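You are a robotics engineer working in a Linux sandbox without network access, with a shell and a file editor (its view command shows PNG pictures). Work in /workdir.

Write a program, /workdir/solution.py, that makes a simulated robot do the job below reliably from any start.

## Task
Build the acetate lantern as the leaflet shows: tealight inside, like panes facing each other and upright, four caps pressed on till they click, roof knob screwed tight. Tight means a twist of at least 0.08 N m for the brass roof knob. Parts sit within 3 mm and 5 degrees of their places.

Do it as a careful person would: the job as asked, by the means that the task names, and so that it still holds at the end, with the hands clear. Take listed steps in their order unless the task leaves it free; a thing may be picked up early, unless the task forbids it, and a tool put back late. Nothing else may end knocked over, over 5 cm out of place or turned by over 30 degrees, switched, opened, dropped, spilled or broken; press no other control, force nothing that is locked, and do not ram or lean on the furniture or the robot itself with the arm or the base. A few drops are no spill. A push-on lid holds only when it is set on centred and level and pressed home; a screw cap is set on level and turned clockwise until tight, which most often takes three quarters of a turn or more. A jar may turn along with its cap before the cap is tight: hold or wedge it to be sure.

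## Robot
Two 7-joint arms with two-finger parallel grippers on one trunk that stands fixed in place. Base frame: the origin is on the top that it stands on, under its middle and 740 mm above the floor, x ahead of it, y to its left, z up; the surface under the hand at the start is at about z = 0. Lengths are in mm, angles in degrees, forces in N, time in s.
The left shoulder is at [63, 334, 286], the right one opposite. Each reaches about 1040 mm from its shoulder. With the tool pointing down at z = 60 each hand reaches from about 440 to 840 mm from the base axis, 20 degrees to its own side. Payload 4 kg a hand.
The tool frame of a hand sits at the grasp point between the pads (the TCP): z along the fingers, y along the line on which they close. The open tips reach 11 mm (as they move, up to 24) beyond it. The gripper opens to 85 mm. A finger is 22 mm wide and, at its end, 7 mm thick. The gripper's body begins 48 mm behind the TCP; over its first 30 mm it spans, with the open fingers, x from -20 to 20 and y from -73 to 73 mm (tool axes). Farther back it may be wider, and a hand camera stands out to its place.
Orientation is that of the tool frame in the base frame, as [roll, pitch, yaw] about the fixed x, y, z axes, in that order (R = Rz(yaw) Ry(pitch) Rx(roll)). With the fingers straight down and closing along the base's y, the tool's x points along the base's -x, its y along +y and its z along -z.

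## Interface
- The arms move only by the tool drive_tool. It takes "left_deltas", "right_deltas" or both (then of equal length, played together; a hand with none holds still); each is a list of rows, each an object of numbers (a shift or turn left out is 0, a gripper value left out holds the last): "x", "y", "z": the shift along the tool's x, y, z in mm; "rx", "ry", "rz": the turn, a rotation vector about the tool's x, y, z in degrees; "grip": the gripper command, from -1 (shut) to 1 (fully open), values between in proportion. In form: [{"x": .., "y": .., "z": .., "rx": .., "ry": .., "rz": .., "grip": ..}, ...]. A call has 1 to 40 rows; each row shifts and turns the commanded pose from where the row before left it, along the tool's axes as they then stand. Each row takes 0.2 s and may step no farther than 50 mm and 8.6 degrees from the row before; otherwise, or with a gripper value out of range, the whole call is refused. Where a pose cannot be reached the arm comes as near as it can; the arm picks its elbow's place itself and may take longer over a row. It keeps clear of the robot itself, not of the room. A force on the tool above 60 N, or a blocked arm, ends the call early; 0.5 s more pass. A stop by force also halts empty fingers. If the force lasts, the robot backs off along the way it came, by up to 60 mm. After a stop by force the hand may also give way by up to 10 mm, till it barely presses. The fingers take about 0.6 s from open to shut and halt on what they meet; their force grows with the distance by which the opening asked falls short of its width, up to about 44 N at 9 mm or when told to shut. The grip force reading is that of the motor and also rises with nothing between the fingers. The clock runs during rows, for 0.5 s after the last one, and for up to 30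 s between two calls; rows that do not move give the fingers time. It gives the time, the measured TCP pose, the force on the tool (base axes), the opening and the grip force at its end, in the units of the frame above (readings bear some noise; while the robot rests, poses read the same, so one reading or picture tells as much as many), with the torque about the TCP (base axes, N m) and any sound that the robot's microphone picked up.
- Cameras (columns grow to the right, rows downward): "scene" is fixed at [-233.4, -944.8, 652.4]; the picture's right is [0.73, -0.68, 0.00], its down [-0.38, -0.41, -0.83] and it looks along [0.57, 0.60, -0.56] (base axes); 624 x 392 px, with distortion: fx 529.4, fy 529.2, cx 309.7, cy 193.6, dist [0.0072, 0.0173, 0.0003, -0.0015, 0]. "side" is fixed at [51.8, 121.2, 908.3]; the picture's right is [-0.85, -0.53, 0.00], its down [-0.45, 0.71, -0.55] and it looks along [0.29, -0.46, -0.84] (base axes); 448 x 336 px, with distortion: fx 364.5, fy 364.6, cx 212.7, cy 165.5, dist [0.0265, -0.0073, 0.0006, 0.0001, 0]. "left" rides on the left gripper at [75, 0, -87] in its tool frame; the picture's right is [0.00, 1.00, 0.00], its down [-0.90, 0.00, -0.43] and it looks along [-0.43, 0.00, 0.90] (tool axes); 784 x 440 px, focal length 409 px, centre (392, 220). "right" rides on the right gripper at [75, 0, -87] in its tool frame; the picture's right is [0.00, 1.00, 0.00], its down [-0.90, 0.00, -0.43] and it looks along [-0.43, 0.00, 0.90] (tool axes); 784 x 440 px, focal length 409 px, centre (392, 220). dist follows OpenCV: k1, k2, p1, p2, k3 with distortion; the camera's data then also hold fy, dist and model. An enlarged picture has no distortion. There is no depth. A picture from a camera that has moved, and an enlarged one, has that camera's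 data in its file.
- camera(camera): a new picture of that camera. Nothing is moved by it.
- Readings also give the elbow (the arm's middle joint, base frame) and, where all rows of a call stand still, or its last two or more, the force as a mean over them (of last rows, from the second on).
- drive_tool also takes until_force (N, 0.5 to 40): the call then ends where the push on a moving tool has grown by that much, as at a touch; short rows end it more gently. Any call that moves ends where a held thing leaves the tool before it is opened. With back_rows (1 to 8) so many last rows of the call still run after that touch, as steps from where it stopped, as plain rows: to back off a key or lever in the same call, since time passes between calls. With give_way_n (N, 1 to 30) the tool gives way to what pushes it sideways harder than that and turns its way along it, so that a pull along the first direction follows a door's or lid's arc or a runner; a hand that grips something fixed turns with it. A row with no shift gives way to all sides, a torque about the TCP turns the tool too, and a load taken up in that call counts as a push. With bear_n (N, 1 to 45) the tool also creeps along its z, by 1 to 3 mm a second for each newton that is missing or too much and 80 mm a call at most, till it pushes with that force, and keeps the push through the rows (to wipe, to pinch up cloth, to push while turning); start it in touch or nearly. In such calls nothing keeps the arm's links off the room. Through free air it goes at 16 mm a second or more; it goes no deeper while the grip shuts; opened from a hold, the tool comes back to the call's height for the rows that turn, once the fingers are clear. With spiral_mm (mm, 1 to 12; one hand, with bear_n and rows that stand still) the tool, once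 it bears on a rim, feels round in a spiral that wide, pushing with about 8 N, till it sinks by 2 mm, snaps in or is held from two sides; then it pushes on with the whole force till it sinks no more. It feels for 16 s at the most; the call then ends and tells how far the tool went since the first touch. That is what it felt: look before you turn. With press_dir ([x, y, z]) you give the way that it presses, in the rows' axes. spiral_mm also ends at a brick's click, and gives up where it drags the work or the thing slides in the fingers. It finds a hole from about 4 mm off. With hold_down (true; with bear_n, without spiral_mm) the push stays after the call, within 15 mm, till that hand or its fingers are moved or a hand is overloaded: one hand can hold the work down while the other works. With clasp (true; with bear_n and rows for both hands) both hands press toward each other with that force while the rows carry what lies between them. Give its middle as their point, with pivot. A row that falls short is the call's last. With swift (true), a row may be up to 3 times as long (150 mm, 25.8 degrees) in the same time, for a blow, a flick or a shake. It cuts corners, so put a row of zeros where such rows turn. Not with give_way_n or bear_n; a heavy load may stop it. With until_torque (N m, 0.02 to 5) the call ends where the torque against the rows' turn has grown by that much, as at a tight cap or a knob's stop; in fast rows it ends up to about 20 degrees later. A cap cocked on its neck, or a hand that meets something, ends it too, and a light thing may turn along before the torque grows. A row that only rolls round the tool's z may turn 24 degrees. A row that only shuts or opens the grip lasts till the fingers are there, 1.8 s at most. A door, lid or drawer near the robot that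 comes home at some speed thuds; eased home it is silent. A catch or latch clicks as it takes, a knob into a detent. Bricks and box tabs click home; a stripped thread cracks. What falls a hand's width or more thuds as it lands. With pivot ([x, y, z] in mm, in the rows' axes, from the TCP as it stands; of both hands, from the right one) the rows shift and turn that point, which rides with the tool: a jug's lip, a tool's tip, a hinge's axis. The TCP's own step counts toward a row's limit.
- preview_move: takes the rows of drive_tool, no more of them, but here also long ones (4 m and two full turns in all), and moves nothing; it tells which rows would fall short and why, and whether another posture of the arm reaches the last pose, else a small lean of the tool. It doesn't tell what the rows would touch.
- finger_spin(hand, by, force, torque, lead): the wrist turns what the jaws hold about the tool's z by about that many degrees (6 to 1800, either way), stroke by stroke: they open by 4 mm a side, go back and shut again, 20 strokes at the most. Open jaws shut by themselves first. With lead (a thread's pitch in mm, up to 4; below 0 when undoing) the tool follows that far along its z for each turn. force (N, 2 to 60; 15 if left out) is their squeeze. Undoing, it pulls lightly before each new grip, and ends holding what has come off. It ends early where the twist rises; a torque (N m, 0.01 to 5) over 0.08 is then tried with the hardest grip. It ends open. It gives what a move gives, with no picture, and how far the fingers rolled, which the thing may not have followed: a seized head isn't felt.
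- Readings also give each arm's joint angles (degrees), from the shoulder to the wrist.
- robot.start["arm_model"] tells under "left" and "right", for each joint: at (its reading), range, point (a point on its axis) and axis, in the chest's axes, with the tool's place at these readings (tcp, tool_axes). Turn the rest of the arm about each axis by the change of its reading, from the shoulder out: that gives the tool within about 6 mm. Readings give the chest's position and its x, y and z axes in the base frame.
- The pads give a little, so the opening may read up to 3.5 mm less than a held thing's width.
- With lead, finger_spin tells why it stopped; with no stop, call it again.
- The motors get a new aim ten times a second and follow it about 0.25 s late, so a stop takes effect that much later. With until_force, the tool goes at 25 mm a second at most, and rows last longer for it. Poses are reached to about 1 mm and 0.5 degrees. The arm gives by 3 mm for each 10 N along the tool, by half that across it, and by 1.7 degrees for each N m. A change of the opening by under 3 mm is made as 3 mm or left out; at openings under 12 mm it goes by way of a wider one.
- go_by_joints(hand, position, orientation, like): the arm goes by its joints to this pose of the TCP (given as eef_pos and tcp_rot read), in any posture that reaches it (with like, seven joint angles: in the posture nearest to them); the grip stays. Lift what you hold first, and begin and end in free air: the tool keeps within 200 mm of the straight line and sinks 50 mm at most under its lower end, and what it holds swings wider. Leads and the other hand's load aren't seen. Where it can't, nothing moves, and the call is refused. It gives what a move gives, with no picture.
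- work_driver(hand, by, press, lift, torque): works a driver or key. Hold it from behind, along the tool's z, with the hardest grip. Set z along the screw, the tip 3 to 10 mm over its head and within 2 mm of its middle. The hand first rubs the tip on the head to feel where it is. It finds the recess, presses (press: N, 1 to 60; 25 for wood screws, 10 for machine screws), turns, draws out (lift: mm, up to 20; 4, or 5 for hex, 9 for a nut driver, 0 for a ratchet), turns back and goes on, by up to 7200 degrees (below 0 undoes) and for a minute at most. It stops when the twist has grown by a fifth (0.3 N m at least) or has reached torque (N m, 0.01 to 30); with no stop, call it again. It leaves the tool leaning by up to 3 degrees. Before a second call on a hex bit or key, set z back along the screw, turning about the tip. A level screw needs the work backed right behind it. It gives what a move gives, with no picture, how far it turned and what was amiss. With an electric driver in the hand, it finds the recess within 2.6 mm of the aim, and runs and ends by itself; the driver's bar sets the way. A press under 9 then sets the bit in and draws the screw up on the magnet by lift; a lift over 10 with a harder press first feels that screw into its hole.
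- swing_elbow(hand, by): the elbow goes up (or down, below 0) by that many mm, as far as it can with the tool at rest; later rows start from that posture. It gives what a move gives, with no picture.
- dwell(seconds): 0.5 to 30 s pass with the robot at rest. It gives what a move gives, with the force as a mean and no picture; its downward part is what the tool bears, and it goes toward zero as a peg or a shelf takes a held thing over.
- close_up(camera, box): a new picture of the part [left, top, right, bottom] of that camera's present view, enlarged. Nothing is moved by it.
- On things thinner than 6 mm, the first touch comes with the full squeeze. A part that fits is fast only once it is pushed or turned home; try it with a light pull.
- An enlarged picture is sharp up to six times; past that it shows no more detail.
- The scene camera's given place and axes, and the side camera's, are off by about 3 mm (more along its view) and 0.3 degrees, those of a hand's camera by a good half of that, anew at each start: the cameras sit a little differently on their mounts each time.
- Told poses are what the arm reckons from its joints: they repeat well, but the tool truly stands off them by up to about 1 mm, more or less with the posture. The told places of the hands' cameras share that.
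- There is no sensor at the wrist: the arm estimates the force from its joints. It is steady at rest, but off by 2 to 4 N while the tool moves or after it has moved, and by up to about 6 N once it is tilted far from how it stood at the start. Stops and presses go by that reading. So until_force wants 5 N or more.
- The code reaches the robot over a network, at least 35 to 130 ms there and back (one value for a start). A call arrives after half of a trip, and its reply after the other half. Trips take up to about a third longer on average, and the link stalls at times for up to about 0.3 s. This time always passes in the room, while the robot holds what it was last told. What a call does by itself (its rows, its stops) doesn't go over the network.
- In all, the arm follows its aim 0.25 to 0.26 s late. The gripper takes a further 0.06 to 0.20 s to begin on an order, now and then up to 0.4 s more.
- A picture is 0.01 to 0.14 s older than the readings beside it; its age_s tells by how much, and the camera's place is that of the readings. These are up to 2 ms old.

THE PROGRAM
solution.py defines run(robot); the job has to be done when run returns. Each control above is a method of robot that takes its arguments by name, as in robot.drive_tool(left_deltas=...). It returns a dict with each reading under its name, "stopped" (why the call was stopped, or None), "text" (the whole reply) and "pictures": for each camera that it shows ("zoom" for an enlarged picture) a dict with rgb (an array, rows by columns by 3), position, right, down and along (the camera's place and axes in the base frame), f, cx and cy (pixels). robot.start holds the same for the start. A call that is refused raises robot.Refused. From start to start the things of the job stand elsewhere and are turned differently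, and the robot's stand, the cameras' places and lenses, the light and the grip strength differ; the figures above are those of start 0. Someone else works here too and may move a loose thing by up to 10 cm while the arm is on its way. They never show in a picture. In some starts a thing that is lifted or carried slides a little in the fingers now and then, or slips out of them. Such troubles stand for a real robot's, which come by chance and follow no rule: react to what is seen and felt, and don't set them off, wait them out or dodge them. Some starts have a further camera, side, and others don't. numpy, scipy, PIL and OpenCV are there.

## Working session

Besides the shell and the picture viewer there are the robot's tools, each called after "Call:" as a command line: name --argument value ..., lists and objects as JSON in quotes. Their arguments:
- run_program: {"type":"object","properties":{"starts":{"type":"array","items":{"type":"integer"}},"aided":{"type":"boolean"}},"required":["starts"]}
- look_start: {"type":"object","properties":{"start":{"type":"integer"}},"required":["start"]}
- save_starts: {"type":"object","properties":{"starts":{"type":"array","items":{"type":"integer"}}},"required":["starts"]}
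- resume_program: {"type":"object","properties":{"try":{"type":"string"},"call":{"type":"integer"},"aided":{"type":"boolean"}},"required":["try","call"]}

Start 0 reads:
t: 0.0
left_eef_pos: [374.0, -41.8, 279.1]
left_tcp_rot: [180.0, 0.0, -179.9]
left_ft_force: [0.0, 0.0, 0.0]
left_ft_torque: [0.0, 0.0, 0.0]
left_width: 85.1
left_finger_force: 0.1
left_joint angles: [37.2, 27.2, -20.0, 78.0, 9.2, 76.5, 122.5]
left_elbow: [214.9, 220.0, 661.0]
right_eef_pos: [210.9, -781.2, 278.0]
right_tcp_rot: [180.0, 0.0, 180.0]
right_ft_force: [0.0, 0.0, 0.0]
right_ft_torque: [0.0, 0.0, 0.0]
right_width: 85.1
right_finger_force: 0.1
right_joint angles: [-56.8, 24.7, 23.0, 81.7, -9.7, 75.5, -99.7]
right_elbow: [153.0, -481.9, 667.1]
chest position: [0.0, 0.1, 285.7]
chest axes: [[1.0, 0.0004, 0.0], [-0.0004, 1.0, 0.0], [0.0, 0.0, 1.0]]
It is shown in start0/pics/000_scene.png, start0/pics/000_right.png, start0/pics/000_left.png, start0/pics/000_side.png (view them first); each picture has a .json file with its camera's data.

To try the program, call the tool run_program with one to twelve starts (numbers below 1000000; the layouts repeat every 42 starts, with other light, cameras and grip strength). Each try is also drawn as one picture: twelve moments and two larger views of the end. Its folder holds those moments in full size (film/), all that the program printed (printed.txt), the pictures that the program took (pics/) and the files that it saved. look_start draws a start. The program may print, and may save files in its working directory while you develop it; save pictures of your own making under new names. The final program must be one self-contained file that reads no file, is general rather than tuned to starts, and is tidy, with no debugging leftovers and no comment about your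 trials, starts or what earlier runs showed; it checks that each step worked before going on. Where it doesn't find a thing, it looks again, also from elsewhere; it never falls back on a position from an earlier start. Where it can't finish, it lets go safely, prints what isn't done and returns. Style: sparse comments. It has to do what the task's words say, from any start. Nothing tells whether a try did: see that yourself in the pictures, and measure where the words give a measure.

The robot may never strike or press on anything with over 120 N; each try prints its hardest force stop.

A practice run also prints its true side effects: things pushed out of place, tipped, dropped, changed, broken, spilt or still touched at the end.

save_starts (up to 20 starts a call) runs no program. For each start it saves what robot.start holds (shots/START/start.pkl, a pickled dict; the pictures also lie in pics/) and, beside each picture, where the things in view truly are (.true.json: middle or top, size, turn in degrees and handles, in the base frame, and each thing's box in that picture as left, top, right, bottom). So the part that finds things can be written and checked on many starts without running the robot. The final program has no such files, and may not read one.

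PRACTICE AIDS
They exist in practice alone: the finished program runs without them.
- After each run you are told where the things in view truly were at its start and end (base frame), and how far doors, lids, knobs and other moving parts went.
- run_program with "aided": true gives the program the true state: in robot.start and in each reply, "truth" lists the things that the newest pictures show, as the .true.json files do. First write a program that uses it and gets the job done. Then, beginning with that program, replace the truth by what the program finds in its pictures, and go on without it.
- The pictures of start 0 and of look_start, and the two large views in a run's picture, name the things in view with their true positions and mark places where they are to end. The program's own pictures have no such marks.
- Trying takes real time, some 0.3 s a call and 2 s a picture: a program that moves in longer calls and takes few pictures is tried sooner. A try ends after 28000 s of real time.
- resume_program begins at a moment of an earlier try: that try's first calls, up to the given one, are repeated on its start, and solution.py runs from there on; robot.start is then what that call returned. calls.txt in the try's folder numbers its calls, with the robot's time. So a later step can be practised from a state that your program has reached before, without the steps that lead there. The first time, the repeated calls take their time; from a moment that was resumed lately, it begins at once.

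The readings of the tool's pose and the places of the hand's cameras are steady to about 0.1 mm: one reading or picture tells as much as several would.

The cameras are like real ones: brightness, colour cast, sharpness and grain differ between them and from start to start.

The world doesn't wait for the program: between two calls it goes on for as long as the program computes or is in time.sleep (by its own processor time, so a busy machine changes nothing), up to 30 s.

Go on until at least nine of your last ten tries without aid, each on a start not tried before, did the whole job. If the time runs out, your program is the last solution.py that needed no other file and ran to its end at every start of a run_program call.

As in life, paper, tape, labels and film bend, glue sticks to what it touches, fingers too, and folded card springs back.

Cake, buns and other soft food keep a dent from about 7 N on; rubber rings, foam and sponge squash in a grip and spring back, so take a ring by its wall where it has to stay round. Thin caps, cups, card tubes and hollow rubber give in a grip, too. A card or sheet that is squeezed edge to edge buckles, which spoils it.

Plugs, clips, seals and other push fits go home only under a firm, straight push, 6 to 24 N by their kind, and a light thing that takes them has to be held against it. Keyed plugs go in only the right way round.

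```bash
cd /workdir; ls -laR . | head -60; cat start0/pics/*.json | head -150; nproc; free -g; python3 -c "import cv2, scipy, numpy; print(cv2.__version__, scipy.__version__, numpy.__version__)"; python3 --version
```

```text
.:
total 16
drwxr-xr-x  4 agent agent 4096 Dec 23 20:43 .
drwxr-xr-x 22 root  root  4096 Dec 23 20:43 ..
drwxr-xr-x  2 agent agent 4096 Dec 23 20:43 pics
drwxr-xr-x  3 agent agent 4096 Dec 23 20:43 start0

./pics:
total 8
drwxr-xr-x 2 agent agent 4096 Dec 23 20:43 .
drwxr-xr-x 4 agent agent 4096 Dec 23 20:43 ..

./start0:
total 12
drwxr-xr-x 3 agent agent 4096 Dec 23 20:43 .
drwxr-xr-x 4 agent agent 4096 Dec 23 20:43 ..
drwxr-xr-x 2 agent agent 4096 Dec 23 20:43 pics

./start0/pics:
total 1504
drwxr-xr-x 2 agent agent   4096 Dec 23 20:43 .
drwxr-xr-x 3 agent agent   4096 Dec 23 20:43 ..
-rw-r--r-- 1 agent agent    190 Jan  1  1970 000_left.json
-rw-r--r-- 1 agent agent 348758 Jan  1  1970 000_left.png
-rw-r--r-- 1 agent agent    195 Jan  1  1970 000_right.json
-rw-r--r-- 1 agent agent 509104 Jan  1  1970 000_right.png
-rw-r--r-- 1 agent agent    274 Jan  1  1970 000_scene.json
-rw-r--r-- 1 agent agent 405049 Jan  1  1970 000_scene.png
-rw-r--r-- 1 agent agent    272 Jan  1  1970 000_side.json
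-rw-r--r-- 1 agent agent 245613 Jan  1  1970 000_side.png
{"position": [298.7, -41.1, 366.3], "right": [-0.0014, 1.0, -0.0002], "down": [0.9024, 0.0013, 0.431], "along": [0.431, 0.0005, -0.9024], "f": 409.2, "cx": 392.0, "cy": 220.0, "age_s": 0.13}{"position": [136.8, -781.7, 364.3], "right": [-0.0002, 1.0, -0.0003], "down": [0.9023, 0.0003, 0.4311], "along": [0.4311, -0.0002, -0.9023], "f": 409.2, "cx": 392.0, "cy": 220.0, "age_s": 0.117}{"position": [-233.4, -944.8, 652.4], "right": [0.7293, -0.6842, 0.0], "down": [-0.3824, -0.4077, -0.8292], "along": [0.5673, 0.6047, -0.559], "f": 529.4, "cx": 309.7, "cy": 193.6, "fy": 529.2, "dist": [0.0072, 0.0173, 0.0003, -0.0015, 0], "model": "radial", "age_s": 0.109}{"position": [51.8, 121.2, 908.3], "right": [-0.8471, -0.5314, 0.0], "down": [-0.445, 0.7095, -0.5465], "along": [0.2904, -0.4629, -0.8375], "f": 364.5, "cx": 212.7, "cy": 165.5, "fy": 364.6, "dist": [0.0265, -0.0073, 0.0006, 0.0001, 0], "model": "radial", "age_s": 0.115}2
               total        used        free      shared  buff/cache   available
Mem:               3           0           3           0           0           3
Swap:              0           0           0
4.12.0 1.16.1 2.3.5
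Python 3.13.15
```

View /workdir/start0/pics/000_scene.png

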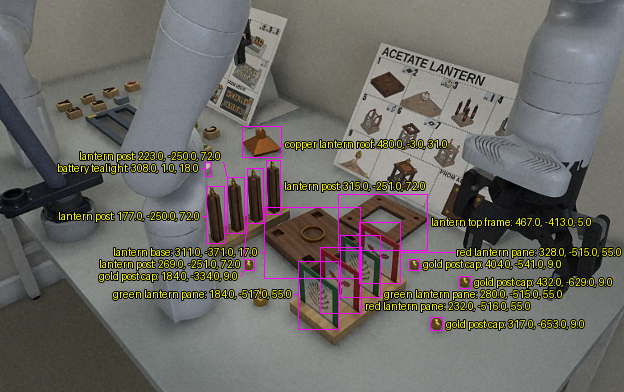

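View /workdir/start0/pics/000_right.png

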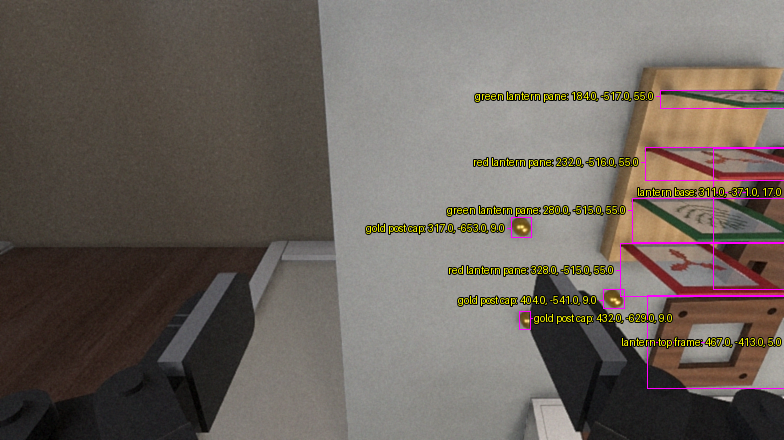

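View /workdir/start0/pics/000_left.png

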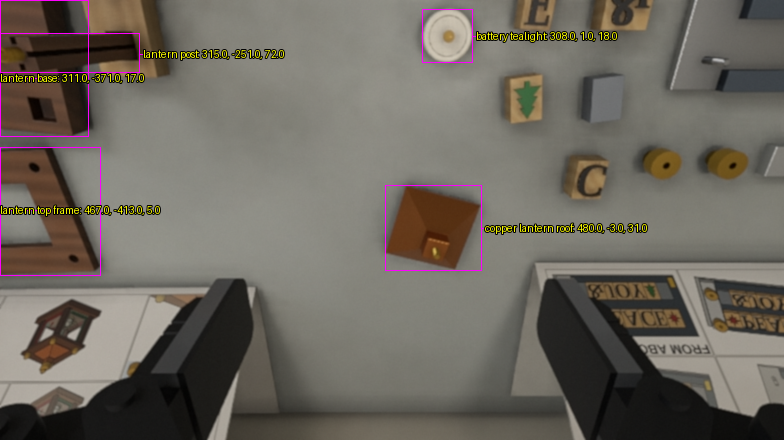

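View /workdir/start0/pics/000_side.png

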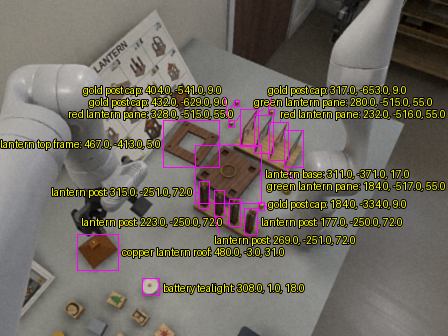

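Call:
save_starts --starts '[0,1,2,3,4,5,6,7,8,9,10,11,12,13,14,15,16,17,18,19]'

```text
shots/0: start.pkl, pics/000_scene.true.json, pics/000_right.true.json, pics/000_left.true.json, pics/000_side.true.json
shots/1: start.pkl, pics/000_scene.true.json, pics/000_right.true.json, pics/000_left.true.json, pics/000_side.true.json
shots/2: start.pkl, pics/000_scene.true.json, pics/000_right.true.json, pics/000_left.true.json, pics/000_side.true.json
shots/3: start.pkl, pics/000_scene.true.json, pics/000_right.true.json, pics/000_left.true.json, pics/000_side.true.json
shots/4: start.pkl, pics/000_scene.true.json, pics/000_right.true.json, pics/000_left.true.json, pics/000_side.true.json
shots/5: start.pkl, pics/000_scene.true.json, pics/000_right.true.json, pics/000_left.true.json, pics/000_side.true.json
shots/6: start.pkl, pics/000_scene.true.json, pics/000_right.true.json, pics/000_left.true.json, pics/000_side.true.json
shots/7: start.pkl, pics/000_scene.true.json, pics/000_right.true.json, pics/000_left.true.json, pics/000_side.true.json
shots/8: start.pkl, pics/000_scene.true.json, pics/000_right.true.json, pics/000_left.true.json, pics/000_side.true.json
shots/9: start.pkl, pics/000_scene.true.json, pics/000_right.true.json, pics/000_left.true.json, pics/000_side.true.json
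shots/10: start.pkl, pics/000_scene.true.json, pics/000_right.true.json, pics/000_left.true.json, pics/000_side.true.json
shots/11: start.pkl, pics/000_scene.true.json, pics/000_right.true.json, pics/000_left.true.json, pics/000_side.true.json
shots/12: start.pkl, pics/000_scene.true.json, pics/000_right.true.json, pics/000_left.true.json, pics/000_side.true.json
shots/13: start.pkl, pics/000_scene.true.json, pics/000_right.true.json, pics/000_left.true.json, pics/000_side.true.json
shots/14: start.pkl, pics/000_scene.true.json, pics/000_right.true.json, pics/000_left.true.json, pics/000_side.true.json
shots/15: start.pkl, pics/000_scene.true.json, pics/000_right.true.json, pics/000_left.true.json, pics/000_side.true.json
shots/16: start.pkl, pics/000_scene.true.json, pics/000_right.true.json, pics/000_left.true.json, pics/000_side.true.json
shots/17: start.pkl, pics/000_scene.true.json, pics/000_right.true.json, pics/000_left.true.json, pics/000_side.true.json
shots/18: start.pkl, pics/000_scene.true.json, pics/000_right.true.json, pics/000_left.true.json, pics/000_side.true.json
shots/19: start.pkl, pics/000_scene.true.json, pics/000_right.true.json, pics/000_left.true.json, pics/000_side.true.json
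```

```bash
cd /workdir; ls shots shots/0 shots/0/pics; cat shots/0/pics/*scene.true.json
```

```text
shots:
0
1
10
11
12
13
14
15
16
17
18
19
2
3
4
5
6
7
8
9

shots/0:
pics
start.pkl

shots/0/pics:
000_left.json
000_left.png
000_left.true.json
000_right.json
000_right.png
000_right.true.json
000_scene.json
000_scene.png
000_scene.true.json
000_side.json
000_side.png
000_side.true.json
{"time_s": 0.0, "things": [{"name": "lantern base", "centre": [311.0, -371.0, 17.0], "size": [136.0, 136.0, 33.0], "yaw": -95.0, "tilt": 0, "foot_top_z": [0.0, 33.0], "box": [264, 207, 360, 278]}, {"name": "lantern post", "centre": [177.0, -250.0, 72.0], "size": [18.0, 18.0, 133.0], "yaw": -91.0, "tilt": 0, "foot_top_z": [6.0, 139.0], "box": [206, 186, 224, 243]}, {"name": "lantern post", "centre": [223.0, -250.0, 72.0], "size": [18.0, 18.0, 133.0], "yaw": -91.0, "tilt": 0, "foot_top_z": [6.0, 139.0], "box": [227, 177, 244, 233]}, {"name": "lantern post", "centre": [269.0, -251.0, 72.0], "size": [18.0, 18.0, 133.0], "yaw": -91.0, "tilt": 0, "foot_top_z": [6.0, 139.0], "box": [247, 168, 263, 223]}, {"name": "lantern post", "centre": [315.0, -251.0, 72.0], "size": [18.0, 18.0, 133.0], "yaw": -91.0, "tilt": 0, "foot_top_z": [6.0, 139.0], "box": [266, 160, 280, 214]}, {"name": "battery tealight", "centre": [308.0, 1.0, 18.0], "size": [38.0, 38.0, 36.0], "yaw": 151.0, "tilt": 0, "foot_top_z": [0.0, 36.0], "box": [205, 162, 211, 176]}, {"name": "green lantern pane", "centre": [280.0, -515.0, 55.0], "size": [85.0, 2.0, 101.0], "yaw": -89.0, "tilt": 2, "foot_top_z": [5.0, 106.0], "box": [340, 235, 380, 297]}, {"name": "green lantern pane", "centre": [184.0, -517.0, 55.0], "size": [85.0, 2.0, 101.0], "yaw": -89.0, "tilt": 2, "foot_top_z": [5.0, 106.0], "box": [298, 261, 338, 329]}, {"name": "red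 lantern pane", "centre": [232.0, -516.0, 55.0], "size": [85.0, 2.0, 101.0], "yaw": -89.0, "tilt": 2, "foot_top_z": [5.0, 106.0], "box": [320, 247, 361, 313]}, {"name": "red lantern pane", "centre": [328.0, -515.0, 55.0], "size": [85.0, 2.0, 101.0], "yaw": -89.0, "tilt": 2, "foot_top_z": [5.0, 106.0], "box": [359, 222, 400, 283]}, {"name": "lantern top frame", "centre": [467.0, -413.0, 5.0], "size": [128.0, 128.0, 10.0], "yaw": -88.0, "tilt": 0, "foot_top_z": [0.0, 10.0], "box": [338, 194, 427, 250]}, {"name": "copper lantern roof", "centre": [480.0, -3.0, 31.0], "size": [74.0, 74.0, 61.0], "yaw": -105.0, "tilt": 0, "foot_top_z": [0.0, 61.0], "box": [242, 126, 281, 157]}, {"name": "gold post cap", "centre": [317.0, -653.0, 9.0], "size": [17.0, 17.0, 17.0], "yaw": -7.0, "tilt": 0, "foot_top_z": [0.0, 17.0], "box": [430, 317, 442, 330]}, {"name": "gold post cap", "centre": [432.0, -629.0, 9.0], "size": [17.0, 17.0, 17.0], "yaw": -112.0, "tilt": 0, "foot_top_z": [0.0, 17.0], "box": [459, 276, 470, 288]}, {"name": "gold post cap", "centre": [404.0, -541.0, 9.0], "size": [17.0, 17.0, 17.0], "yaw": 169.0, "tilt": 0, "foot_top_z": [0.0, 17.0], "box": [409, 259, 419, 270]}, {"name": "gold post cap", "centre": [184.0, -334.0, 9.0], "size": [17.0, 17.0, 17.0], "yaw": -127.0, "tilt": 0, "foot_top_z": [0.0, 17.0], "box": [244, 259, 254, 270]}]}
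```

```bash
cd /workdir; cat > truth_tab.py <<'E'
import json,glob,sys
def things(s):
    out=[]
    for f in sorted(glob.glob(f'shots/{s}/pics/*.true.json')):
        for t in json.load(open(f))['things']:
            k=(t['name'],tuple(t.get('centre',[])))
            if k not in [(o['name'],tuple(o.get('centre',[]))) for o in out]: out.append(t)
    return out
if __name__=='__main__':
  for s in sys.argv[1:]:
    print('--',s)
    for t in sorted(things(s),key=lambda t:t['name']):
        print('  ',t['name'],t['centre'],t['size'],t['yaw'],t['tilt'],{k:v for k,v in t.items() if k not in('name','centre','size','yaw','tilt','box','foot_top_z')})
E
python3 truth_tab.py 0 1 2 3 4 5; python3 -c "
import pickle
d=pickle.load(open('shots/0/start.pkl','rb'))
for k,v in d.items():
    if k!='pictures': print(k,v)
for k,v in d['pictures'].items(): print(k,{a:(b.shape if a=='rgb' else b) for a,b in v.items()})
"
```

```text
-- 0
   battery tealight [308.0, 1.0, 18.0] [38.0, 38.0, 36.0] 151.0 0 {}
   copper lantern roof [480.0, -3.0, 31.0] [74.0, 74.0, 61.0] -105.0 0 {}
   gold post cap [317.0, -653.0, 9.0] [17.0, 17.0, 17.0] -7.0 0 {}
   gold post cap [432.0, -629.0, 9.0] [17.0, 17.0, 17.0] -112.0 0 {}
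   gold post cap [404.0, -541.0, 9.0] [17.0, 17.0, 17.0] 169.0 0 {}
   gold post cap [184.0, -334.0, 9.0] [17.0, 17.0, 17.0] -127.0 0 {}
   green lantern pane [280.0, -515.0, 55.0] [85.0, 2.0, 101.0] -89.0 2 {}
   green lantern pane [184.0, -517.0, 55.0] [85.0, 2.0, 101.0] -89.0 2 {}
   lantern base [311.0, -371.0, 17.0] [136.0, 136.0, 33.0] -95.0 0 {}
   lantern post [177.0, -250.0, 72.0] [18.0, 18.0, 133.0] -91.0 0 {}
   lantern post [223.0, -250.0, 72.0] [18.0, 18.0, 133.0] -91.0 0 {}
   lantern post [269.0, -251.0, 72.0] [18.0, 18.0, 133.0] -91.0 0 {}
   lantern post [315.0, -251.0, 72.0] [18.0, 18.0, 133.0] -91.0 0 {}
   lantern top frame [467.0, -413.0, 5.0] [128.0, 128.0, 10.0] -88.0 0 {}
   red lantern pane [232.0, -516.0, 55.0] [85.0, 2.0, 101.0] -89.0 2 {}
   red lantern pane [328.0, -515.0, 55.0] [85.0, 2.0, 101.0] -89.0 2 {}
-- 1
   battery tealight [471.0, 306.0, 18.0] [38.0, 38.0, 36.0] 13.0 0 {}
   copper lantern roof [443.0, 200.0, 31.0] [74.0, 74.0, 61.0] 118.0 0 {}
   gold post cap [506.0, -191.0, 9.0] [17.0, 17.0, 17.0] 129.0 0 {}
   gold post cap [405.0, -367.0, 9.0] [17.0, 17.0, 17.0] -121.0 0 {}
   gold post cap [322.0, -391.0, 9.0] [17.0, 17.0, 17.0] -39.0 0 {}
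   gold post cap [292.0, -107.0, 9.0] [17.0, 17.0, 17.0] 132.0 0 {}
   green lantern pane [353.0, -215.0, 55.0] [85.0, 2.0, 101.0] -67.0 2 {}
   green lantern pane [264.0, -252.0, 55.0] [85.0, 2.0, 101.0] -67.0 2 {}
   lantern base [274.0, 7.0, 17.0] [136.0, 136.0, 33.0] -85.0 0 {}
   lantern post [173.0, 156.0, 72.0] [18.0, 18.0, 133.0] -80.0 0 {}
   lantern post [219.0, 164.0, 72.0] [18.0, 18.0, 133.0] -80.0 0 {}
   lantern post [264.0, 172.0, 72.0] [18.0, 18.0, 133.0] -80.0 0 {}
   lantern post [309.0, 180.0, 72.0] [18.0, 18.0, 133.0] -80.0 0 {}
   lantern top frame [443.0, -2.0, 5.0] [128.0, 128.0, 10.0] -89.0 0 {}
   red lantern pane [309.0, -233.0, 55.0] [85.0, 2.0, 101.0] -67.0 2 {}
   red lantern pane [397.0, -197.0, 55.0] [85.0, 2.0, 101.0] -67.0 2 {}
-- 2
   battery tealight [201.0, 383.0, 18.0] [38.0, 38.0, 36.0] 110.0 0 {}
   copper lantern roof [335.0, 380.0, 31.0] [74.0, 74.0, 61.0] -118.0 0 {}
   gold post cap [274.0, -117.0, 9.0] [17.0, 17.0, 17.0] 145.0 0 {}
   gold post cap [188.0, -170.0, 9.0] [17.0, 17.0, 17.0] 112.0 0 {}
   gold post cap [80.0, -63.0, 9.0] [17.0, 17.0, 17.0] -93.0 0 {}
   gold post cap [358.0, 30.0, 9.0] [17.0, 17.0, 17.0] 144.0 0 {}
   green lantern pane [440.0, -74.0, 55.0] [85.0, 2.0, 101.0] -89.0 2 {}
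   green lantern pane [344.0, -76.0, 55.0] [85.0, 2.0, 101.0] -89.0 2 {}
   lantern base [222.0, 88.0, 17.0] [136.0, 136.0, 33.0] -60.0 0 {}
   lantern post [328.0, 234.0, 72.0] [18.0, 18.0, 133.0] -90.0 0 {}
   lantern post [374.0, 233.0, 72.0] [18.0, 18.0, 133.0] -90.0 0 {}
   lantern post [420.0, 233.0, 72.0] [18.0, 18.0, 133.0] -90.0 0 {}
   lantern post [466.0, 233.0, 72.0] [18.0, 18.0, 133.0] -90.0 0 {}
   lantern top frame [461.0, 107.0, 5.0] [128.0, 128.0, 10.0] -92.0 0 {}
   red lantern pane [392.0, -75.0, 55.0] [85.0, 2.0, 101.0] -89.0 2 {}
   red lantern pane [488.0, -73.0, 55.0] [85.0, 2.0, 101.0] -89.0 2 {}
-- 3
   battery tealight [307.0, -34.0, 18.0] [38.0, 38.0, 36.0] 76.0 0 {}
   copper lantern roof [333.0, 244.0, 31.0] [74.0, 74.0, 61.0] -55.0 0 {}
   gold post cap [240.0, -324.0, 9.0] [17.0, 17.0, 17.0] 175.0 0 {}
   gold post cap [358.0, -99.0, 9.0] [17.0, 17.0, 17.0] -18.0 0 {}
   gold post cap [141.0, -116.0, 9.0] [17.0, 17.0, 17.0] -11.0 0 {}
   gold post cap [482.0, -208.0, 9.0] [17.0, 17.0, 17.0] 120.0 0 {}
   green lantern pane [314.0, -221.0, 55.0] [85.0, 2.0, 101.0] -101.0 2 {}
   green lantern pane [220.0, -203.0, 55.0] [85.0, 2.0, 101.0] -101.0 2 {}
   lantern base [132.0, 53.0, 17.0] [136.0, 136.0, 33.0] 91.0 0 {}
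   lantern post [295.0, 147.0, 72.0] [18.0, 18.0, 133.0] -95.0 0 {}
   lantern post [341.0, 143.0, 72.0] [18.0, 18.0, 133.0] -95.0 0 {}
   lantern post [387.0, 139.0, 72.0] [18.0, 18.0, 133.0] -95.0 0 {}
   lantern post [433.0, 135.0, 72.0] [18.0, 18.0, 133.0] -95.0 0 {}
   lantern top frame [450.0, 10.0, 5.0] [128.0, 128.0, 10.0] -70.0 0 {}
   red lantern pane [267.0, -212.0, 55.0] [85.0, 2.0, 101.0] -101.0 2 {}
   red lantern pane [361.0, -230.0, 55.0] [85.0, 2.0, 101.0] -101.0 2 {}
-- 4
   battery tealight [429.0, 195.0, 18.0] [38.0, 38.0, 36.0] -107.0 0 {}
   copper lantern roof [393.0, 304.0, 31.0] [74.0, 74.0, 61.0] 133.0 0 {}
   gold post cap [359.0, -115.0, 9.0] [17.0, 17.0, 17.0] 178.0 0 {}
   gold post cap [222.0, -358.0, 9.0] [17.0, 17.0, 17.0] -129.0 0 {}
   gold post cap [512.0, -332.0, 9.0] [17.0, 17.0, 17.0] 58.0 0 {}
   gold post cap [123.0, -36.0, 9.0] [17.0, 17.0, 17.0] -39.0 0 {}
   green lantern pane [362.0, -214.0, 55.0] [85.0, 2.0, 101.0] -89.0 2 {}
   green lantern pane [266.0, -216.0, 55.0] [85.0, 2.0, 101.0] -89.0 2 {}
   lantern base [248.0, 4.0, 17.0] [136.0, 136.0, 33.0] 164.0 0 {}
   lantern post [241.0, 130.0, 72.0] [18.0, 18.0, 133.0] -90.0 0 {}
   lantern post [287.0, 130.0, 72.0] [18.0, 18.0, 133.0] -90.0 0 {}
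   lantern post [333.0, 130.0, 72.0] [18.0, 18.0, 133.0] -90.0 0 {}
   lantern post [379.0, 130.0, 72.0] [18.0, 18.0, 133.0] -90.0 0 {}
   lantern top frame [439.0, 7.0, 5.0] [128.0, 128.0, 10.0] -110.0 0 {}
   red lantern pane [314.0, -215.0, 55.0] [85.0, 2.0, 101.0] -89.0 2 {}
   red lantern pane [410.0, -213.0, 55.0] [85.0, 2.0, 101.0] -89.0 2 {}
-- 5
   battery tealight [270.0, 201.0, 18.0] [38.0, 38.0, 36.0] 67.0 0 {}
   copper lantern roof [442.0, 114.0, 31.0] [74.0, 74.0, 61.0] -94.0 0 {}
   gold post cap [467.0, -200.0, 9.0] [17.0, 17.0, 17.0] -23.0 0 {}
   gold post cap [190.0, -259.0, 9.0] [17.0, 17.0, 17.0] -30.0 0 {}
   gold post cap [159.0, -330.0, 9.0] [17.0, 17.0, 17.0] 141.0 0 {}
   gold post cap [270.0, -302.0, 9.0] [17.0, 17.0, 17.0] 77.0 0 {}
   green lantern pane [356.0, -198.0, 55.0] [85.0, 2.0, 101.0] -96.0 2 {}
   green lantern pane [261.0, -188.0, 55.0] [85.0, 2.0, 101.0] -96.0 2 {}
   lantern base [179.0, -14.0, 17.0] [136.0, 136.0, 33.0] -115.0 0 {}
   lantern post [193.0, 137.0, 72.0] [18.0, 18.0, 133.0] -91.0 0 {}
   lantern post [239.0, 136.0, 72.0] [18.0, 18.0, 133.0] -91.0 0 {}
   lantern post [285.0, 136.0, 72.0] [18.0, 18.0, 133.0] -91.0 0 {}
   lantern post [331.0, 135.0, 72.0] [18.0, 18.0, 133.0] -91.0 0 {}
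   lantern top frame [377.0, -23.0, 5.0] [128.0, 128.0, 10.0] -72.0 0 {}
   red lantern pane [308.0, -193.0, 55.0] [85.0, 2.0, 101.0] -96.0 2 {}
   red lantern pane [404.0, -204.0, 55.0] [85.0, 2.0, 101.0] -96.0 2 {}
stopped None
text t: 0.0
left_eef_pos: [374.0, -41.8, 279.1]
left_tcp_rot: [180.0, 0.0, -179.9]
left_ft_force: [0.0, 0.0, 0.0]
left_ft_torque: [0.0, 0.0, 0.0]
left_width: 85.1
left_finger_force: 0.1
left_joint angles: [37.2, 27.2, -20.0, 78.0, 9.2, 76.5, 122.5]
left_elbow: [214.9, 220.0, 661.0]
right_eef_pos: [210.9, -781.2, 278.0]
right_tcp_rot: [180.0, 0.0, 180.0]
right_ft_force: [0.0, 0.0, 0.0]
right_ft_torque: [0.0, 0.0, 0.0]
right_width: 85.1
right_finger_force: 0.1
right_joint angles: [-56.8, 24.7, 23.0, 81.7, -9.7, 75.5, -99.7]
right_elbow: [153.0, -481.9, 667.1]
chest position: [0.0, 0.1, 285.7]
chest axes: [[1.0, 0.0004, 0.0], [-0.0004, 1.0, 0.0], [0.0, 0.0, 1.0]]
t 0.0
left_eef_pos [374.0, -41.8, 279.1]
left_tcp_rot [180.0, 0.0, -179.9]
left_ft_force [0.0, 0.0, 0.0]
left_ft_torque [0.0, 0.0, 0.0]
left_width 85.1
left_finger_force 0.1
left_joint angles [37.2, 27.2, -20.0, 78.0, 9.2, 76.5, 122.5]
left_elbow [214.9, 220.0, 661.0]
right_eef_pos [210.9, -781.2, 278.0]
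right_tcp_rot [180.0, 0.0, 180.0]
right_ft_force [0.0, 0.0, 0.0]
right_ft_torque [0.0, 0.0, 0.0]
right_width 85.1
right_finger_force 0.1
right_joint angles [-56.8, 24.7, 23.0, 81.7, -9.7, 75.5, -99.7]
right_elbow [153.0, -481.9, 667.1]
chest position [0.0, 0.1, 285.7]
chest axes [[1.0, 0.0004, 0.0], [-0.0004, 1.0, 0.0], [0.0, 0.0, 1.0]]
arm_model {'left': {'at': [37.24, 27.16, -20.05, 77.95, 9.24, 76.47, 122.53], 'range': [[-175.0, 175.0], [-126.0, 126.0], [-175.0, 175.0], [2.0, 145.0], [-175.0, 175.0], [-117.0, 117.0], [-175.0, 175.0]], 'point': [[60.0, 330.0, -128.3], [63.3, 334.3, 0.0], [143.6, 281.2, 187.2], [214.9, 219.5, 375.4], [318.8, 45.2, 327.7], [374.2, -41.7, 302.9], [374.0, -41.8, 135.5]], 'axis': [[0.0, 0.0, -1.0], [0.6052, 0.7961, 0.0], [0.3634, -0.2763, 0.8897], [0.8113, 0.5633, -0.1565], [0.5237, -0.8192, -0.2337], [0.8425, 0.5387, -0.0003], [-0.0002, -0.0004, -1.0]], 'slides': [False, False, False, False, False, False, False], 'tcp': [374.0, -41.9, -6.6], 'tool_axes': [[-1.0, -0.0012, 0.0002], [-0.0012, 1.0, -0.0004], [-0.0002, -0.0004, -1.0]]}, 'right': {'at': [-56.76, 24.73, 23.01, 81.67, -9.72, 75.53, -99.68], 'range': [[-175.0, 175.0], [-126.0, 126.0], [-175.0, 175.0], [2.0, 145.0], [-175.0, 175.0], [-117.0, 117.0], [-175.0, 175.0]], 'point': [[60.0, -330.0, -128.3], [55.5, -332.9, 0.0], [98.4, -410.0, 191.1], [152.8, -482.3, 381.2], [192.9, -680.0, 328.2], [210.4, -781.1, 301.8], [210.6, -781.1, 134.3]], 'axis': [[0.0, 0.0, 1.0], [0.8364, 0.5481, 0.0], [-0.2293, 0.3499, -0.9083], [0.9645, 0.2075, -0.1635], [-0.1631, 0.9546, 0.2493], [0.9857, 0.1684, 0.0], [-0.0001, 0.0006, 1.0]], 'slides': [False, False, False, False, False, False, False], 'tcp': [210.6, -781.2, -7.7], 'tool_axes': [[-1.0, -0.0002, -0.0001], [-0.0002, 1.0, -0.0006], [0.0001, -0.0006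, -1.0]]}}
scene {'position': array([-233.4, -944.8,  652.4]), 'right': array([ 0.7293, -0.6842,  0.    ]), 'down': array([-0.3824, -0.4077, -0.8292]), 'along': array([ 0.5673,  0.6047, -0.559 ]), 'f': 529.4, 'cx': 309.7, 'cy': 193.6, 'fy': 529.2, 'dist': array([ 0.0072,  0.0173,  0.0003, -0.0015,  0.    ]), 'model': 'radial', 'age_s': 0.109, 'rgb': (392, 624, 3)}
right {'position': array([ 136.8, -781.7,  364.3]), 'right': array([-2.e-04,  1.e+00, -3.e-04]), 'down': array([9.023e-01, 3.000e-04, 4.311e-01]), 'along': array([ 4.311e-01, -2.000e-04, -9.023e-01]), 'f': 409.2, 'cx': 392.0, 'cy': 220.0, 'age_s': 0.117, 'rgb': (440, 784, 3)}
left {'position': array([298.7, -41.1, 366.3]), 'right': array([-1.4e-03,  1.0e+00, -2.0e-04]), 'down': array([0.9024, 0.0013, 0.431 ]), 'along': array([ 4.310e-01,  5.000e-04, -9.024e-01]), 'f': 409.2, 'cx': 392.0, 'cy': 220.0, 'age_s': 0.13, 'rgb': (440, 784, 3)}
side {'position': array([ 51.8, 121.2, 908.3]), 'right': array([-0.8471, -0.5314,  0.    ]), 'down': array([-0.445 ,  0.7095, -0.5465]), 'along': array([ 0.2904, -0.4629, -0.8375]), 'f': 364.5, 'cx': 212.7, 'cy': 165.5, 'fy': 364.6, 'dist': array([ 0.0265, -0.0073,  0.0006,  0.0001,  0.    ]), 'model': 'radial', 'age_s': 0.115, 'rgb': (336, 448, 3)}
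```

```bash
cd /workdir; python3 -c "
from PIL import Image
W=Image.new('RGB',(624*3,392*4))
for i in range(12):
    W.paste(Image.open(f'shots/{i}/pics/000_scene.png'),(624*(i%3),392*(i//3)))
W.save('/tmp/m.png')
"
```

```text
(no output)
```

View /tmp/m.png

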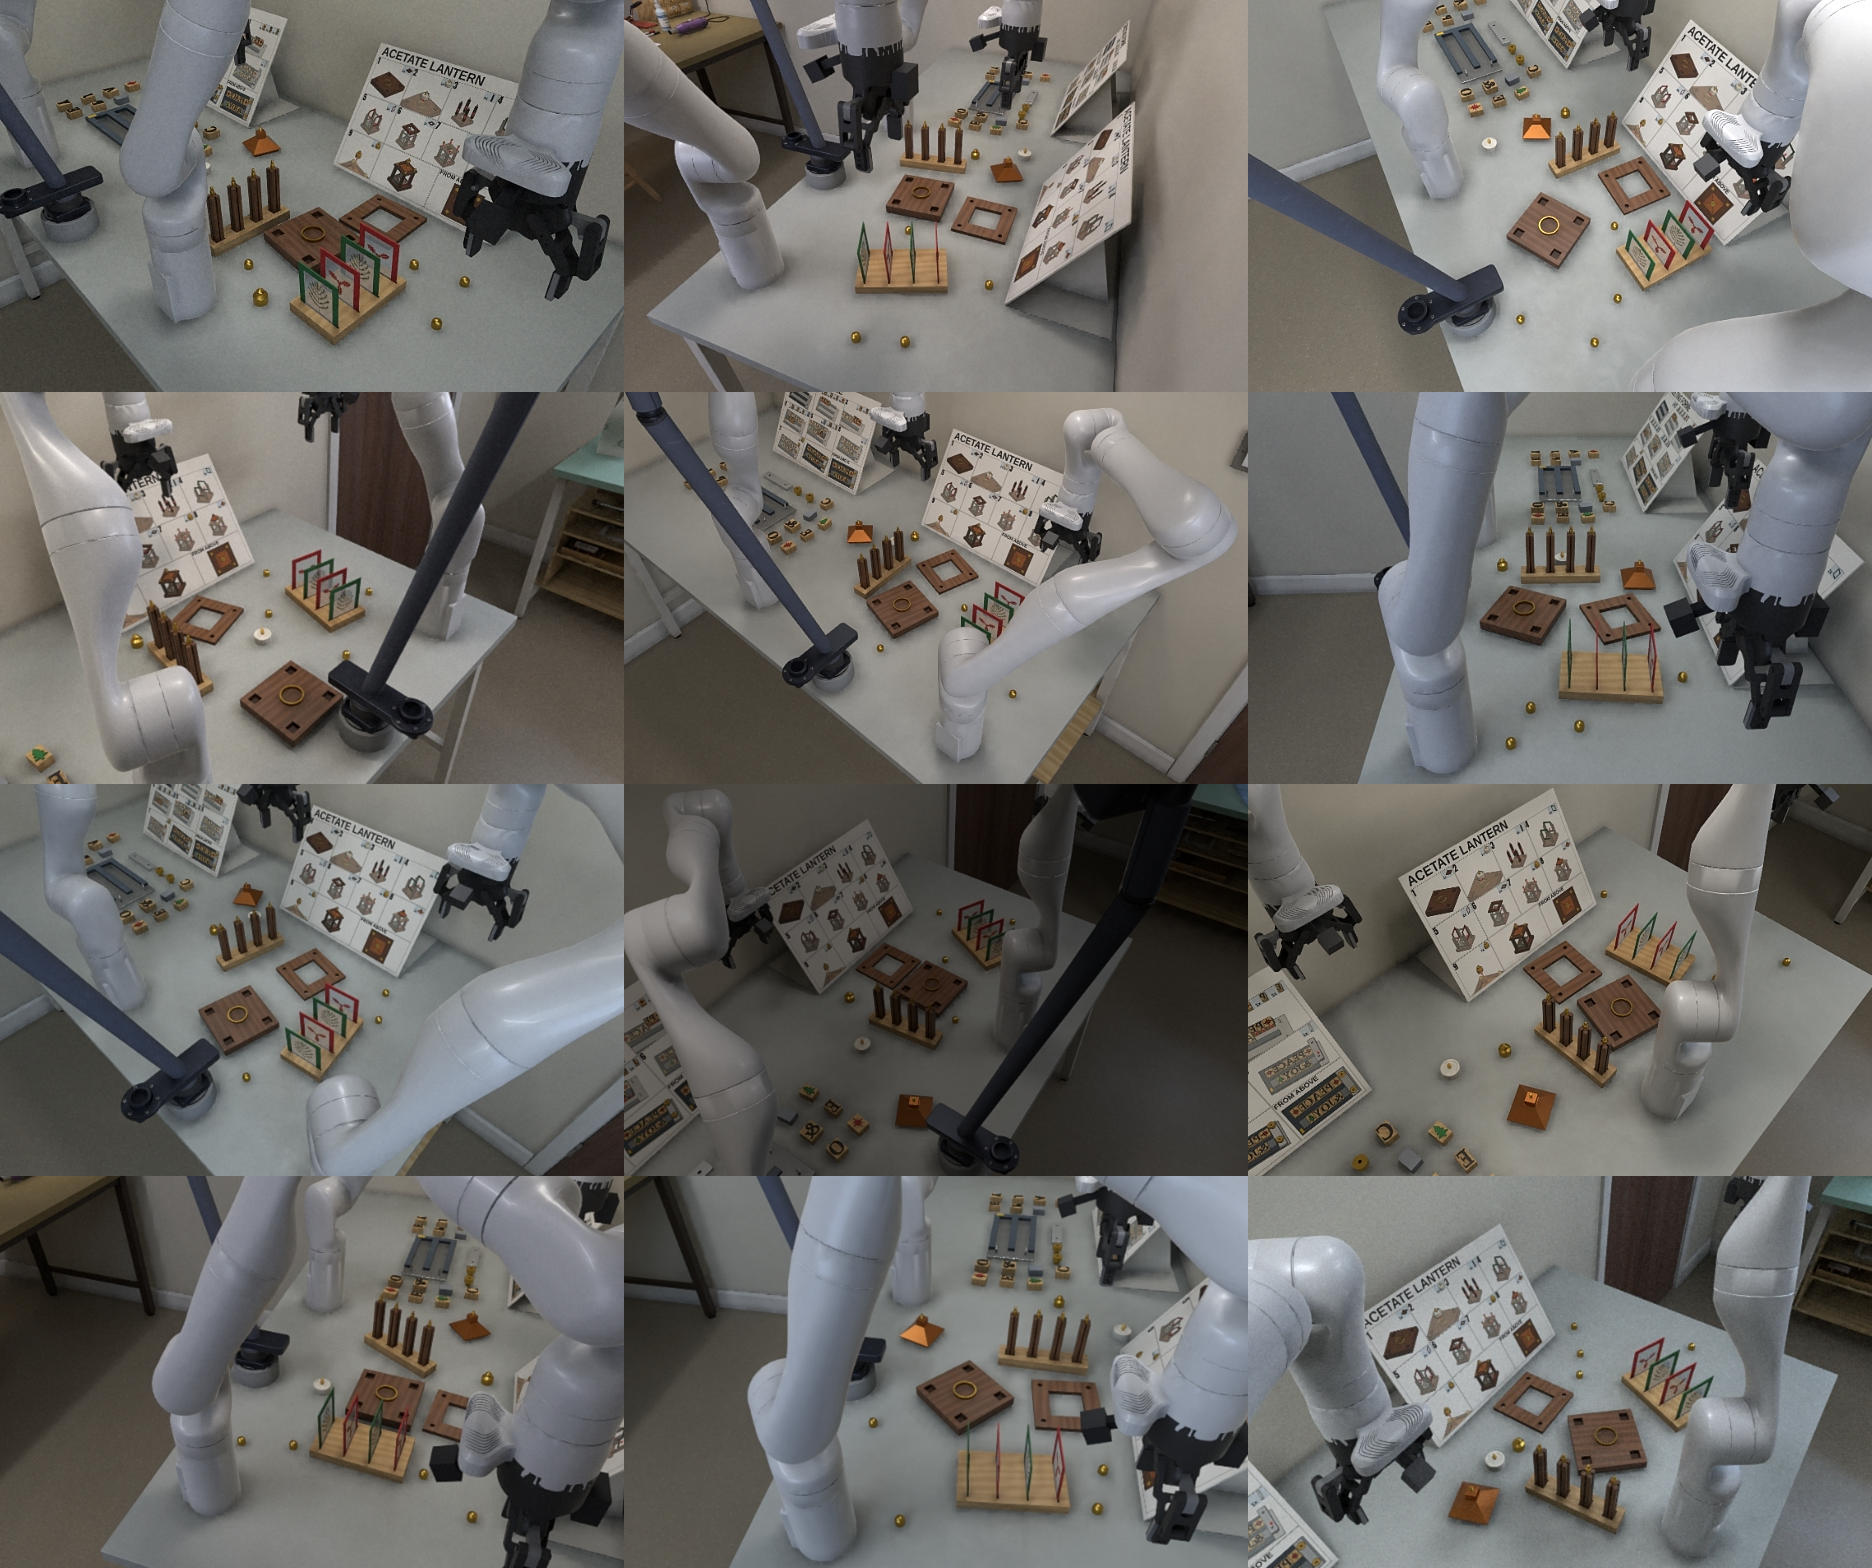

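Call:
save_starts --starts '[20,21,22,23,24,25,26,27,28,29,30,31,32,33,34,35,36,37,38,39]'

```text
shots/20: start.pkl, pics/000_scene.true.json, pics/000_right.true.json, pics/000_left.true.json, pics/000_side.true.json
shots/21: start.pkl, pics/000_scene.true.json, pics/000_right.true.json, pics/000_left.true.json, pics/000_side.true.json
shots/22: start.pkl, pics/000_scene.true.json, pics/000_right.true.json, pics/000_left.true.json, pics/000_side.true.json
shots/23: start.pkl, pics/000_scene.true.json, pics/000_right.true.json, pics/000_left.true.json, pics/000_side.true.json
shots/24: start.pkl, pics/000_scene.true.json, pics/000_right.true.json, pics/000_left.true.json, pics/000_side.true.json
shots/25: start.pkl, pics/000_scene.true.json, pics/000_right.true.json, pics/000_left.true.json, pics/000_side.true.json
shots/26: start.pkl, pics/000_scene.true.json, pics/000_right.true.json, pics/000_left.true.json, pics/000_side.true.json
shots/27: start.pkl, pics/000_scene.true.json, pics/000_right.true.json, pics/000_left.true.json, pics/000_side.true.json
shots/28: start.pkl, pics/000_scene.true.json, pics/000_right.true.json, pics/000_left.true.json, pics/000_side.true.json
shots/29: start.pkl, pics/000_scene.true.json, pics/000_right.true.json, pics/000_left.true.json, pics/000_side.true.json
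shots/30: start.pkl, pics/000_scene.true.json, pics/000_right.true.json, pics/000_left.true.json, pics/000_side.true.json
shots/31: start.pkl, pics/000_scene.true.json, pics/000_right.true.json, pics/000_left.true.json, pics/000_side.true.json
shots/32: start.pkl, pics/000_scene.true.json, pics/000_right.true.json, pics/000_left.true.json, pics/000_side.true.json
shots/33: start.pkl, pics/000_scene.true.json, pics/000_right.true.json, pics/000_left.true.json, pics/000_side.true.json
shots/34: start.pkl, pics/000_scene.true.json, pics/000_right.true.json, pics/000_left.true.json, pics/000_side.true.json
shots/35: start.pkl, pics/000_scene.true.json, pics/000_right.true.json, pics/000_left.true.json, pics/000_side.true.json
shots/36: start.pkl, pics/000_scene.true.json, pics/000_right.true.json, pics/000_left.true.json, pics/000_side.true.json
shots/37: start.pkl, pics/000_scene.true.json, pics/000_right.true.json, pics/000_left.true.json, pics/000_side.true.json
shots/38: start.pkl, pics/000_scene.true.json, pics/000_right.true.json, pics/000_left.true.json, pics/000_side.true.json
shots/39: start.pkl, pics/000_scene.true.json, pics/000_right.true.json, pics/000_left.true.json, pics/000_side.true.json
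```

Call:
save_starts --starts '[40,41,42,43]'

```text
shots/40: start.pkl, pics/000_scene.true.json, pics/000_right.true.json, pics/000_left.true.json, pics/000_side.true.json
shots/41: start.pkl, pics/000_scene.true.json, pics/000_right.true.json, pics/000_left.true.json, pics/000_side.true.json
shots/42: start.pkl, pics/000_scene.true.json, pics/000_right.true.json, pics/000_left.true.json, pics/000_side.true.json
shots/43: start.pkl, pics/000_scene.true.json, pics/000_right.true.json, pics/000_left.true.json, pics/000_side.true.json
```

```bash
cd /workdir; cat > solution.py <<'E'
import numpy as np, cv2
from scipy.spatial.transform import Rotation as Rot
def run(robot):
    print([k for k in robot.start], [t['name'] for t in robot.start.get('truth',[])])
    print(dir(robot))
    r = robot.close_up(camera='scene', box=[330,35,520,215])
    print(r['text'])
    r = robot.close_up(camera='side', box=[0,0,200,190])
    print(r.keys())
    r = robot.go_by_joints(hand='right', position=[380,-410,300], orientation=[180,-35,180])
    print(r['text'])
    r = robot.camera(camera='right')
    print(r['text'])
    for box in ([130,0,392,147],[392,0,654,147],[130,140,392,287],[392,140,654,287]):
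        r = robot.close_up(camera='right', box=box)
        print({k:(v.shape if k=='rgb' else v) for k,v in r['pictures']['zoom'].items()})
E
```

```text
(no output)
```

Call:
run_program --starts '[0]' --aided true

```text
start 0: the program ran to its end; ended at 5 s after 8 calls; force stops 0; side effects: none; picture: runs/004_start0/film.png
truly, at the start (base frame, mm): lantern base middle [311.0, -371.0, 17.0], turned -95.0 degrees; lantern post middle [177.0, -250.0, 72.0], turned -91.0 degrees; lantern post middle [223.0, -250.0, 72.0], turned -91.0 degrees; lantern post middle [269.0, -251.0, 72.0], turned -91.0 degrees; lantern post middle [315.0, -251.0, 72.0], turned -91.0 degrees; battery tealight middle [308.0, 1.0, 18.0], turned 151.0 degrees; green lantern pane middle [280.0, -515.0, 55.0], turned -89.0 degrees; green lantern pane middle [184.0, -517.0, 55.0], turned -89.0 degrees; red lantern pane middle [232.0, -516.0, 55.0], turned -89.0 degrees; red lantern pane middle [328.0, -515.0, 55.0], turned -89.0 degrees; lantern top frame middle [467.0, -413.0, 5.0], turned -88.0 degrees; copper lantern roof middle [480.0, -3.0, 31.0], turned -105.0 degrees; gold post cap middle [317.0, -653.0, 9.0], turned -7.0 degrees; gold post cap middle [432.0, -629.0, 9.0], turned -112.0 degrees; gold post cap middle [404.0, -541.0, 9.0], turned 169.0 degrees; gold post cap middle [184.0, -334.0, 9.0], turned -127.0 degrees
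truly, at the end (base frame, mm): lantern base middle [311.0, -371.0, 17.0], turned -95.0 degrees; lantern post middle [177.0, -250.0, 72.0], turned -91.0 degrees; lantern post middle [223.0, -250.0, 72.0], turned -91.0 degrees; lantern post middle [269.0, -251.0, 72.0], turned -91.0 degrees; lantern post middle [315.0, -251.0, 72.0], turned -91.0 degrees; battery tealight middle [308.0, 1.0, 18.0], turned 151.0 degrees; green lantern pane middle [280.0, -515.0, 55.0], turned -89.0 degrees; green lantern pane middle [184.0, -517.0, 55.0], turned -89.0 degrees; red lantern pane middle [232.0, -516.0, 55.0], turned -89.0 degrees; red lantern pane middle [328.0, -515.0, 55.0], turned -89.0 degrees; lantern top frame middle [467.0, -413.0, 5.0], turned -88.0 degrees; copper lantern roof middle [480.0, -3.0, 31.0], turned -105.0 degrees; gold post cap middle [317.0, -653.0, 9.0], turned -7.0 degrees; gold post cap middle [432.0, -629.0, 9.0], turned -112.0 degrees; gold post cap middle [404.0, -541.0, 9.0], turned 169.0 degrees; gold post cap middle [184.0, -334.0, 9.0], turned -127.0 degrees
green lantern pane', 'green lantern pane', 'red lantern pane', 'red lantern pane', 'lantern top frame', 'copper lantern roof', 'gold post cap', 'gold post cap', 'gold post cap', 'gold post cap']
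['Refused', '__class__', '__delattr__', '__dict__', '__dir__', '__doc__', '__eq__', '__firstlineno__', '__format__', '__ge__', '__getattr__', '__getattribute__', '__getstate__', '__gt__', '__hash__', '__init__', '__init_subclass__', '__le__', '__lt__', '__module__', '__ne__', '__new__', '__reduce__', '__reduce_ex__', '__repr__', '__setattr__', '__sizeof__', '__static_attributes__', '__str__', '__subclasshook__', '__weakref__', '_answer', '_n', 'start']
2.16 times; it has an f, cx and cy of its own
dict_keys(['stopped', 'text', '1.76 times; it has an f, cx and cy of its own', 'truth', 'pictures'])
t: 4.4
left_eef_pos: [374.0, -41.8, 279.0]
left_tcp_rot: [180.0, 0.0, -179.9]
left_ft_force: [0.0, -0.1, 0.1]
left_ft_torque: [0.03, 0.0, 0.01]
left_width: 85.1
left_finger_force: 0.0
left_joint angles: [37.2, 27.2, -20.0, 78.0, 9.2, 76.5, 122.5]
left_elbow: [214.9, 220.0, 661.0]
right_eef_pos: [380.0, -409.3, 300.4]
right_tcp_rot: [-179.8, -34.9, 179.9]
right_ft_force: [-0.9, -2.7, -0.6]
right_ft_torque: [0.57, -0.02, -0.34]
right_width: 85.1
right_finger_force: 0.0
right_joint angles: [20.0, 35.1, 50.9, 80.5, -8.8, 106.8, -147.7]
right_elbow: [294.1, -252.9, 627.0]
chest position: [0.0, 0.1, 285.7]
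chest axes: [[1.0, 0.0, 0.0], [0.0, 1.0, 0.0], [0.0, 0.0, 1.0]]
taken
{'position': array([ 369.2, -409.6,  413.8]), 'right': array([ 0.0012,  1.    , -0.0014]), 'down': array([ 0.9868, -0.0014, -0.1619]), 'along': array([-0.1619, -0.0012, -0.9868]), 'f': 1224.4, 'cx': 784.0, 'cy': 658.3, 'age_s': 0.106, 'rgb': (440, 784, 3)}
{'position': array([ 369.2, -409.7,  413.8]), 'right': array([ 0.0014,  1.    , -0.0013]), 'down': array([ 0.9868, -0.0015, -0.1618]), 'along': array([-0.1618, -0.0011, -0.9868]), 'f': 1224.4, 'cx': 0.0, 'cy': 658.3, 'age_s': 0.126, 'rgb': (440, 784, 3)}
{'position': array([ 369.2, -409.7,  413.8]), 'right': array([ 0.0014,  1.    , -0.0013]), 'down': array([ 0.9868, -0.0016, -0.1618]), 'along': array([-0.1618, -0.001 , -0.9868]), 'f': 1224.4, 'cx': 784.0, 'cy': 239.5, 'age_s': 0.113, 'rgb': (440, 784, 3)}
{'position': array([ 369.2, -409.7,  413.8]), 'right': array([ 0.0014,  1.    , -0.0013]), 'down': array([ 0.9868, -0.0016, -0.1618]), 'along': array([-0.1618, -0.001 , -0.9868]), 'f': 1224.4, 'cx': 0.0, 'cy': 239.5, 'age_s': 0.11, 'rgb': (440, 784, 3)}
```

```bash
cd /workdir; ls runs/004_start0 runs/004_start0/pics; cat runs/004_start0/calls.txt; cat > solution.py <<'E'
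import numpy as np, cv2
from scipy.spatial.transform import Rotation as Rot
def run(robot):
    r = robot.go_by_joints(hand='right', position=[420,-400,300], orientation=[180,25,180])
    print(r['text'])
    r = robot.camera(camera='right')
    for box in ([130,0,392,147],[392,0,654,147],[130,110,392,257],[392,110,654,257]):
        r = robot.close_up(camera='right', box=box)
E
```

```text
runs/004_start0:
calls.txt
film
film.png
pics
printed.txt
solution.py

runs/004_start0/pics:
000_left.json
000_left.png
000_right.json
000_right.png
000_scene.json
000_scene.png
000_side.json
000_side.png
001_zoom.json
001_zoom.png
002_zoom.json
002_zoom.png
004_right.json
004_right.png
005_zoom.json
005_zoom.png
006_zoom.json
006_zoom.png
007_zoom.json
007_zoom.png
008_zoom.json
008_zoom.png
1 0.1 s close_up
2 0.2 s close_up
3 4.4 s go_by_joints
4 4.5 s camera
5 4.7 s close_up
6 4.8 s close_up
7 4.9 s close_up
8 5.0 s close_up
```

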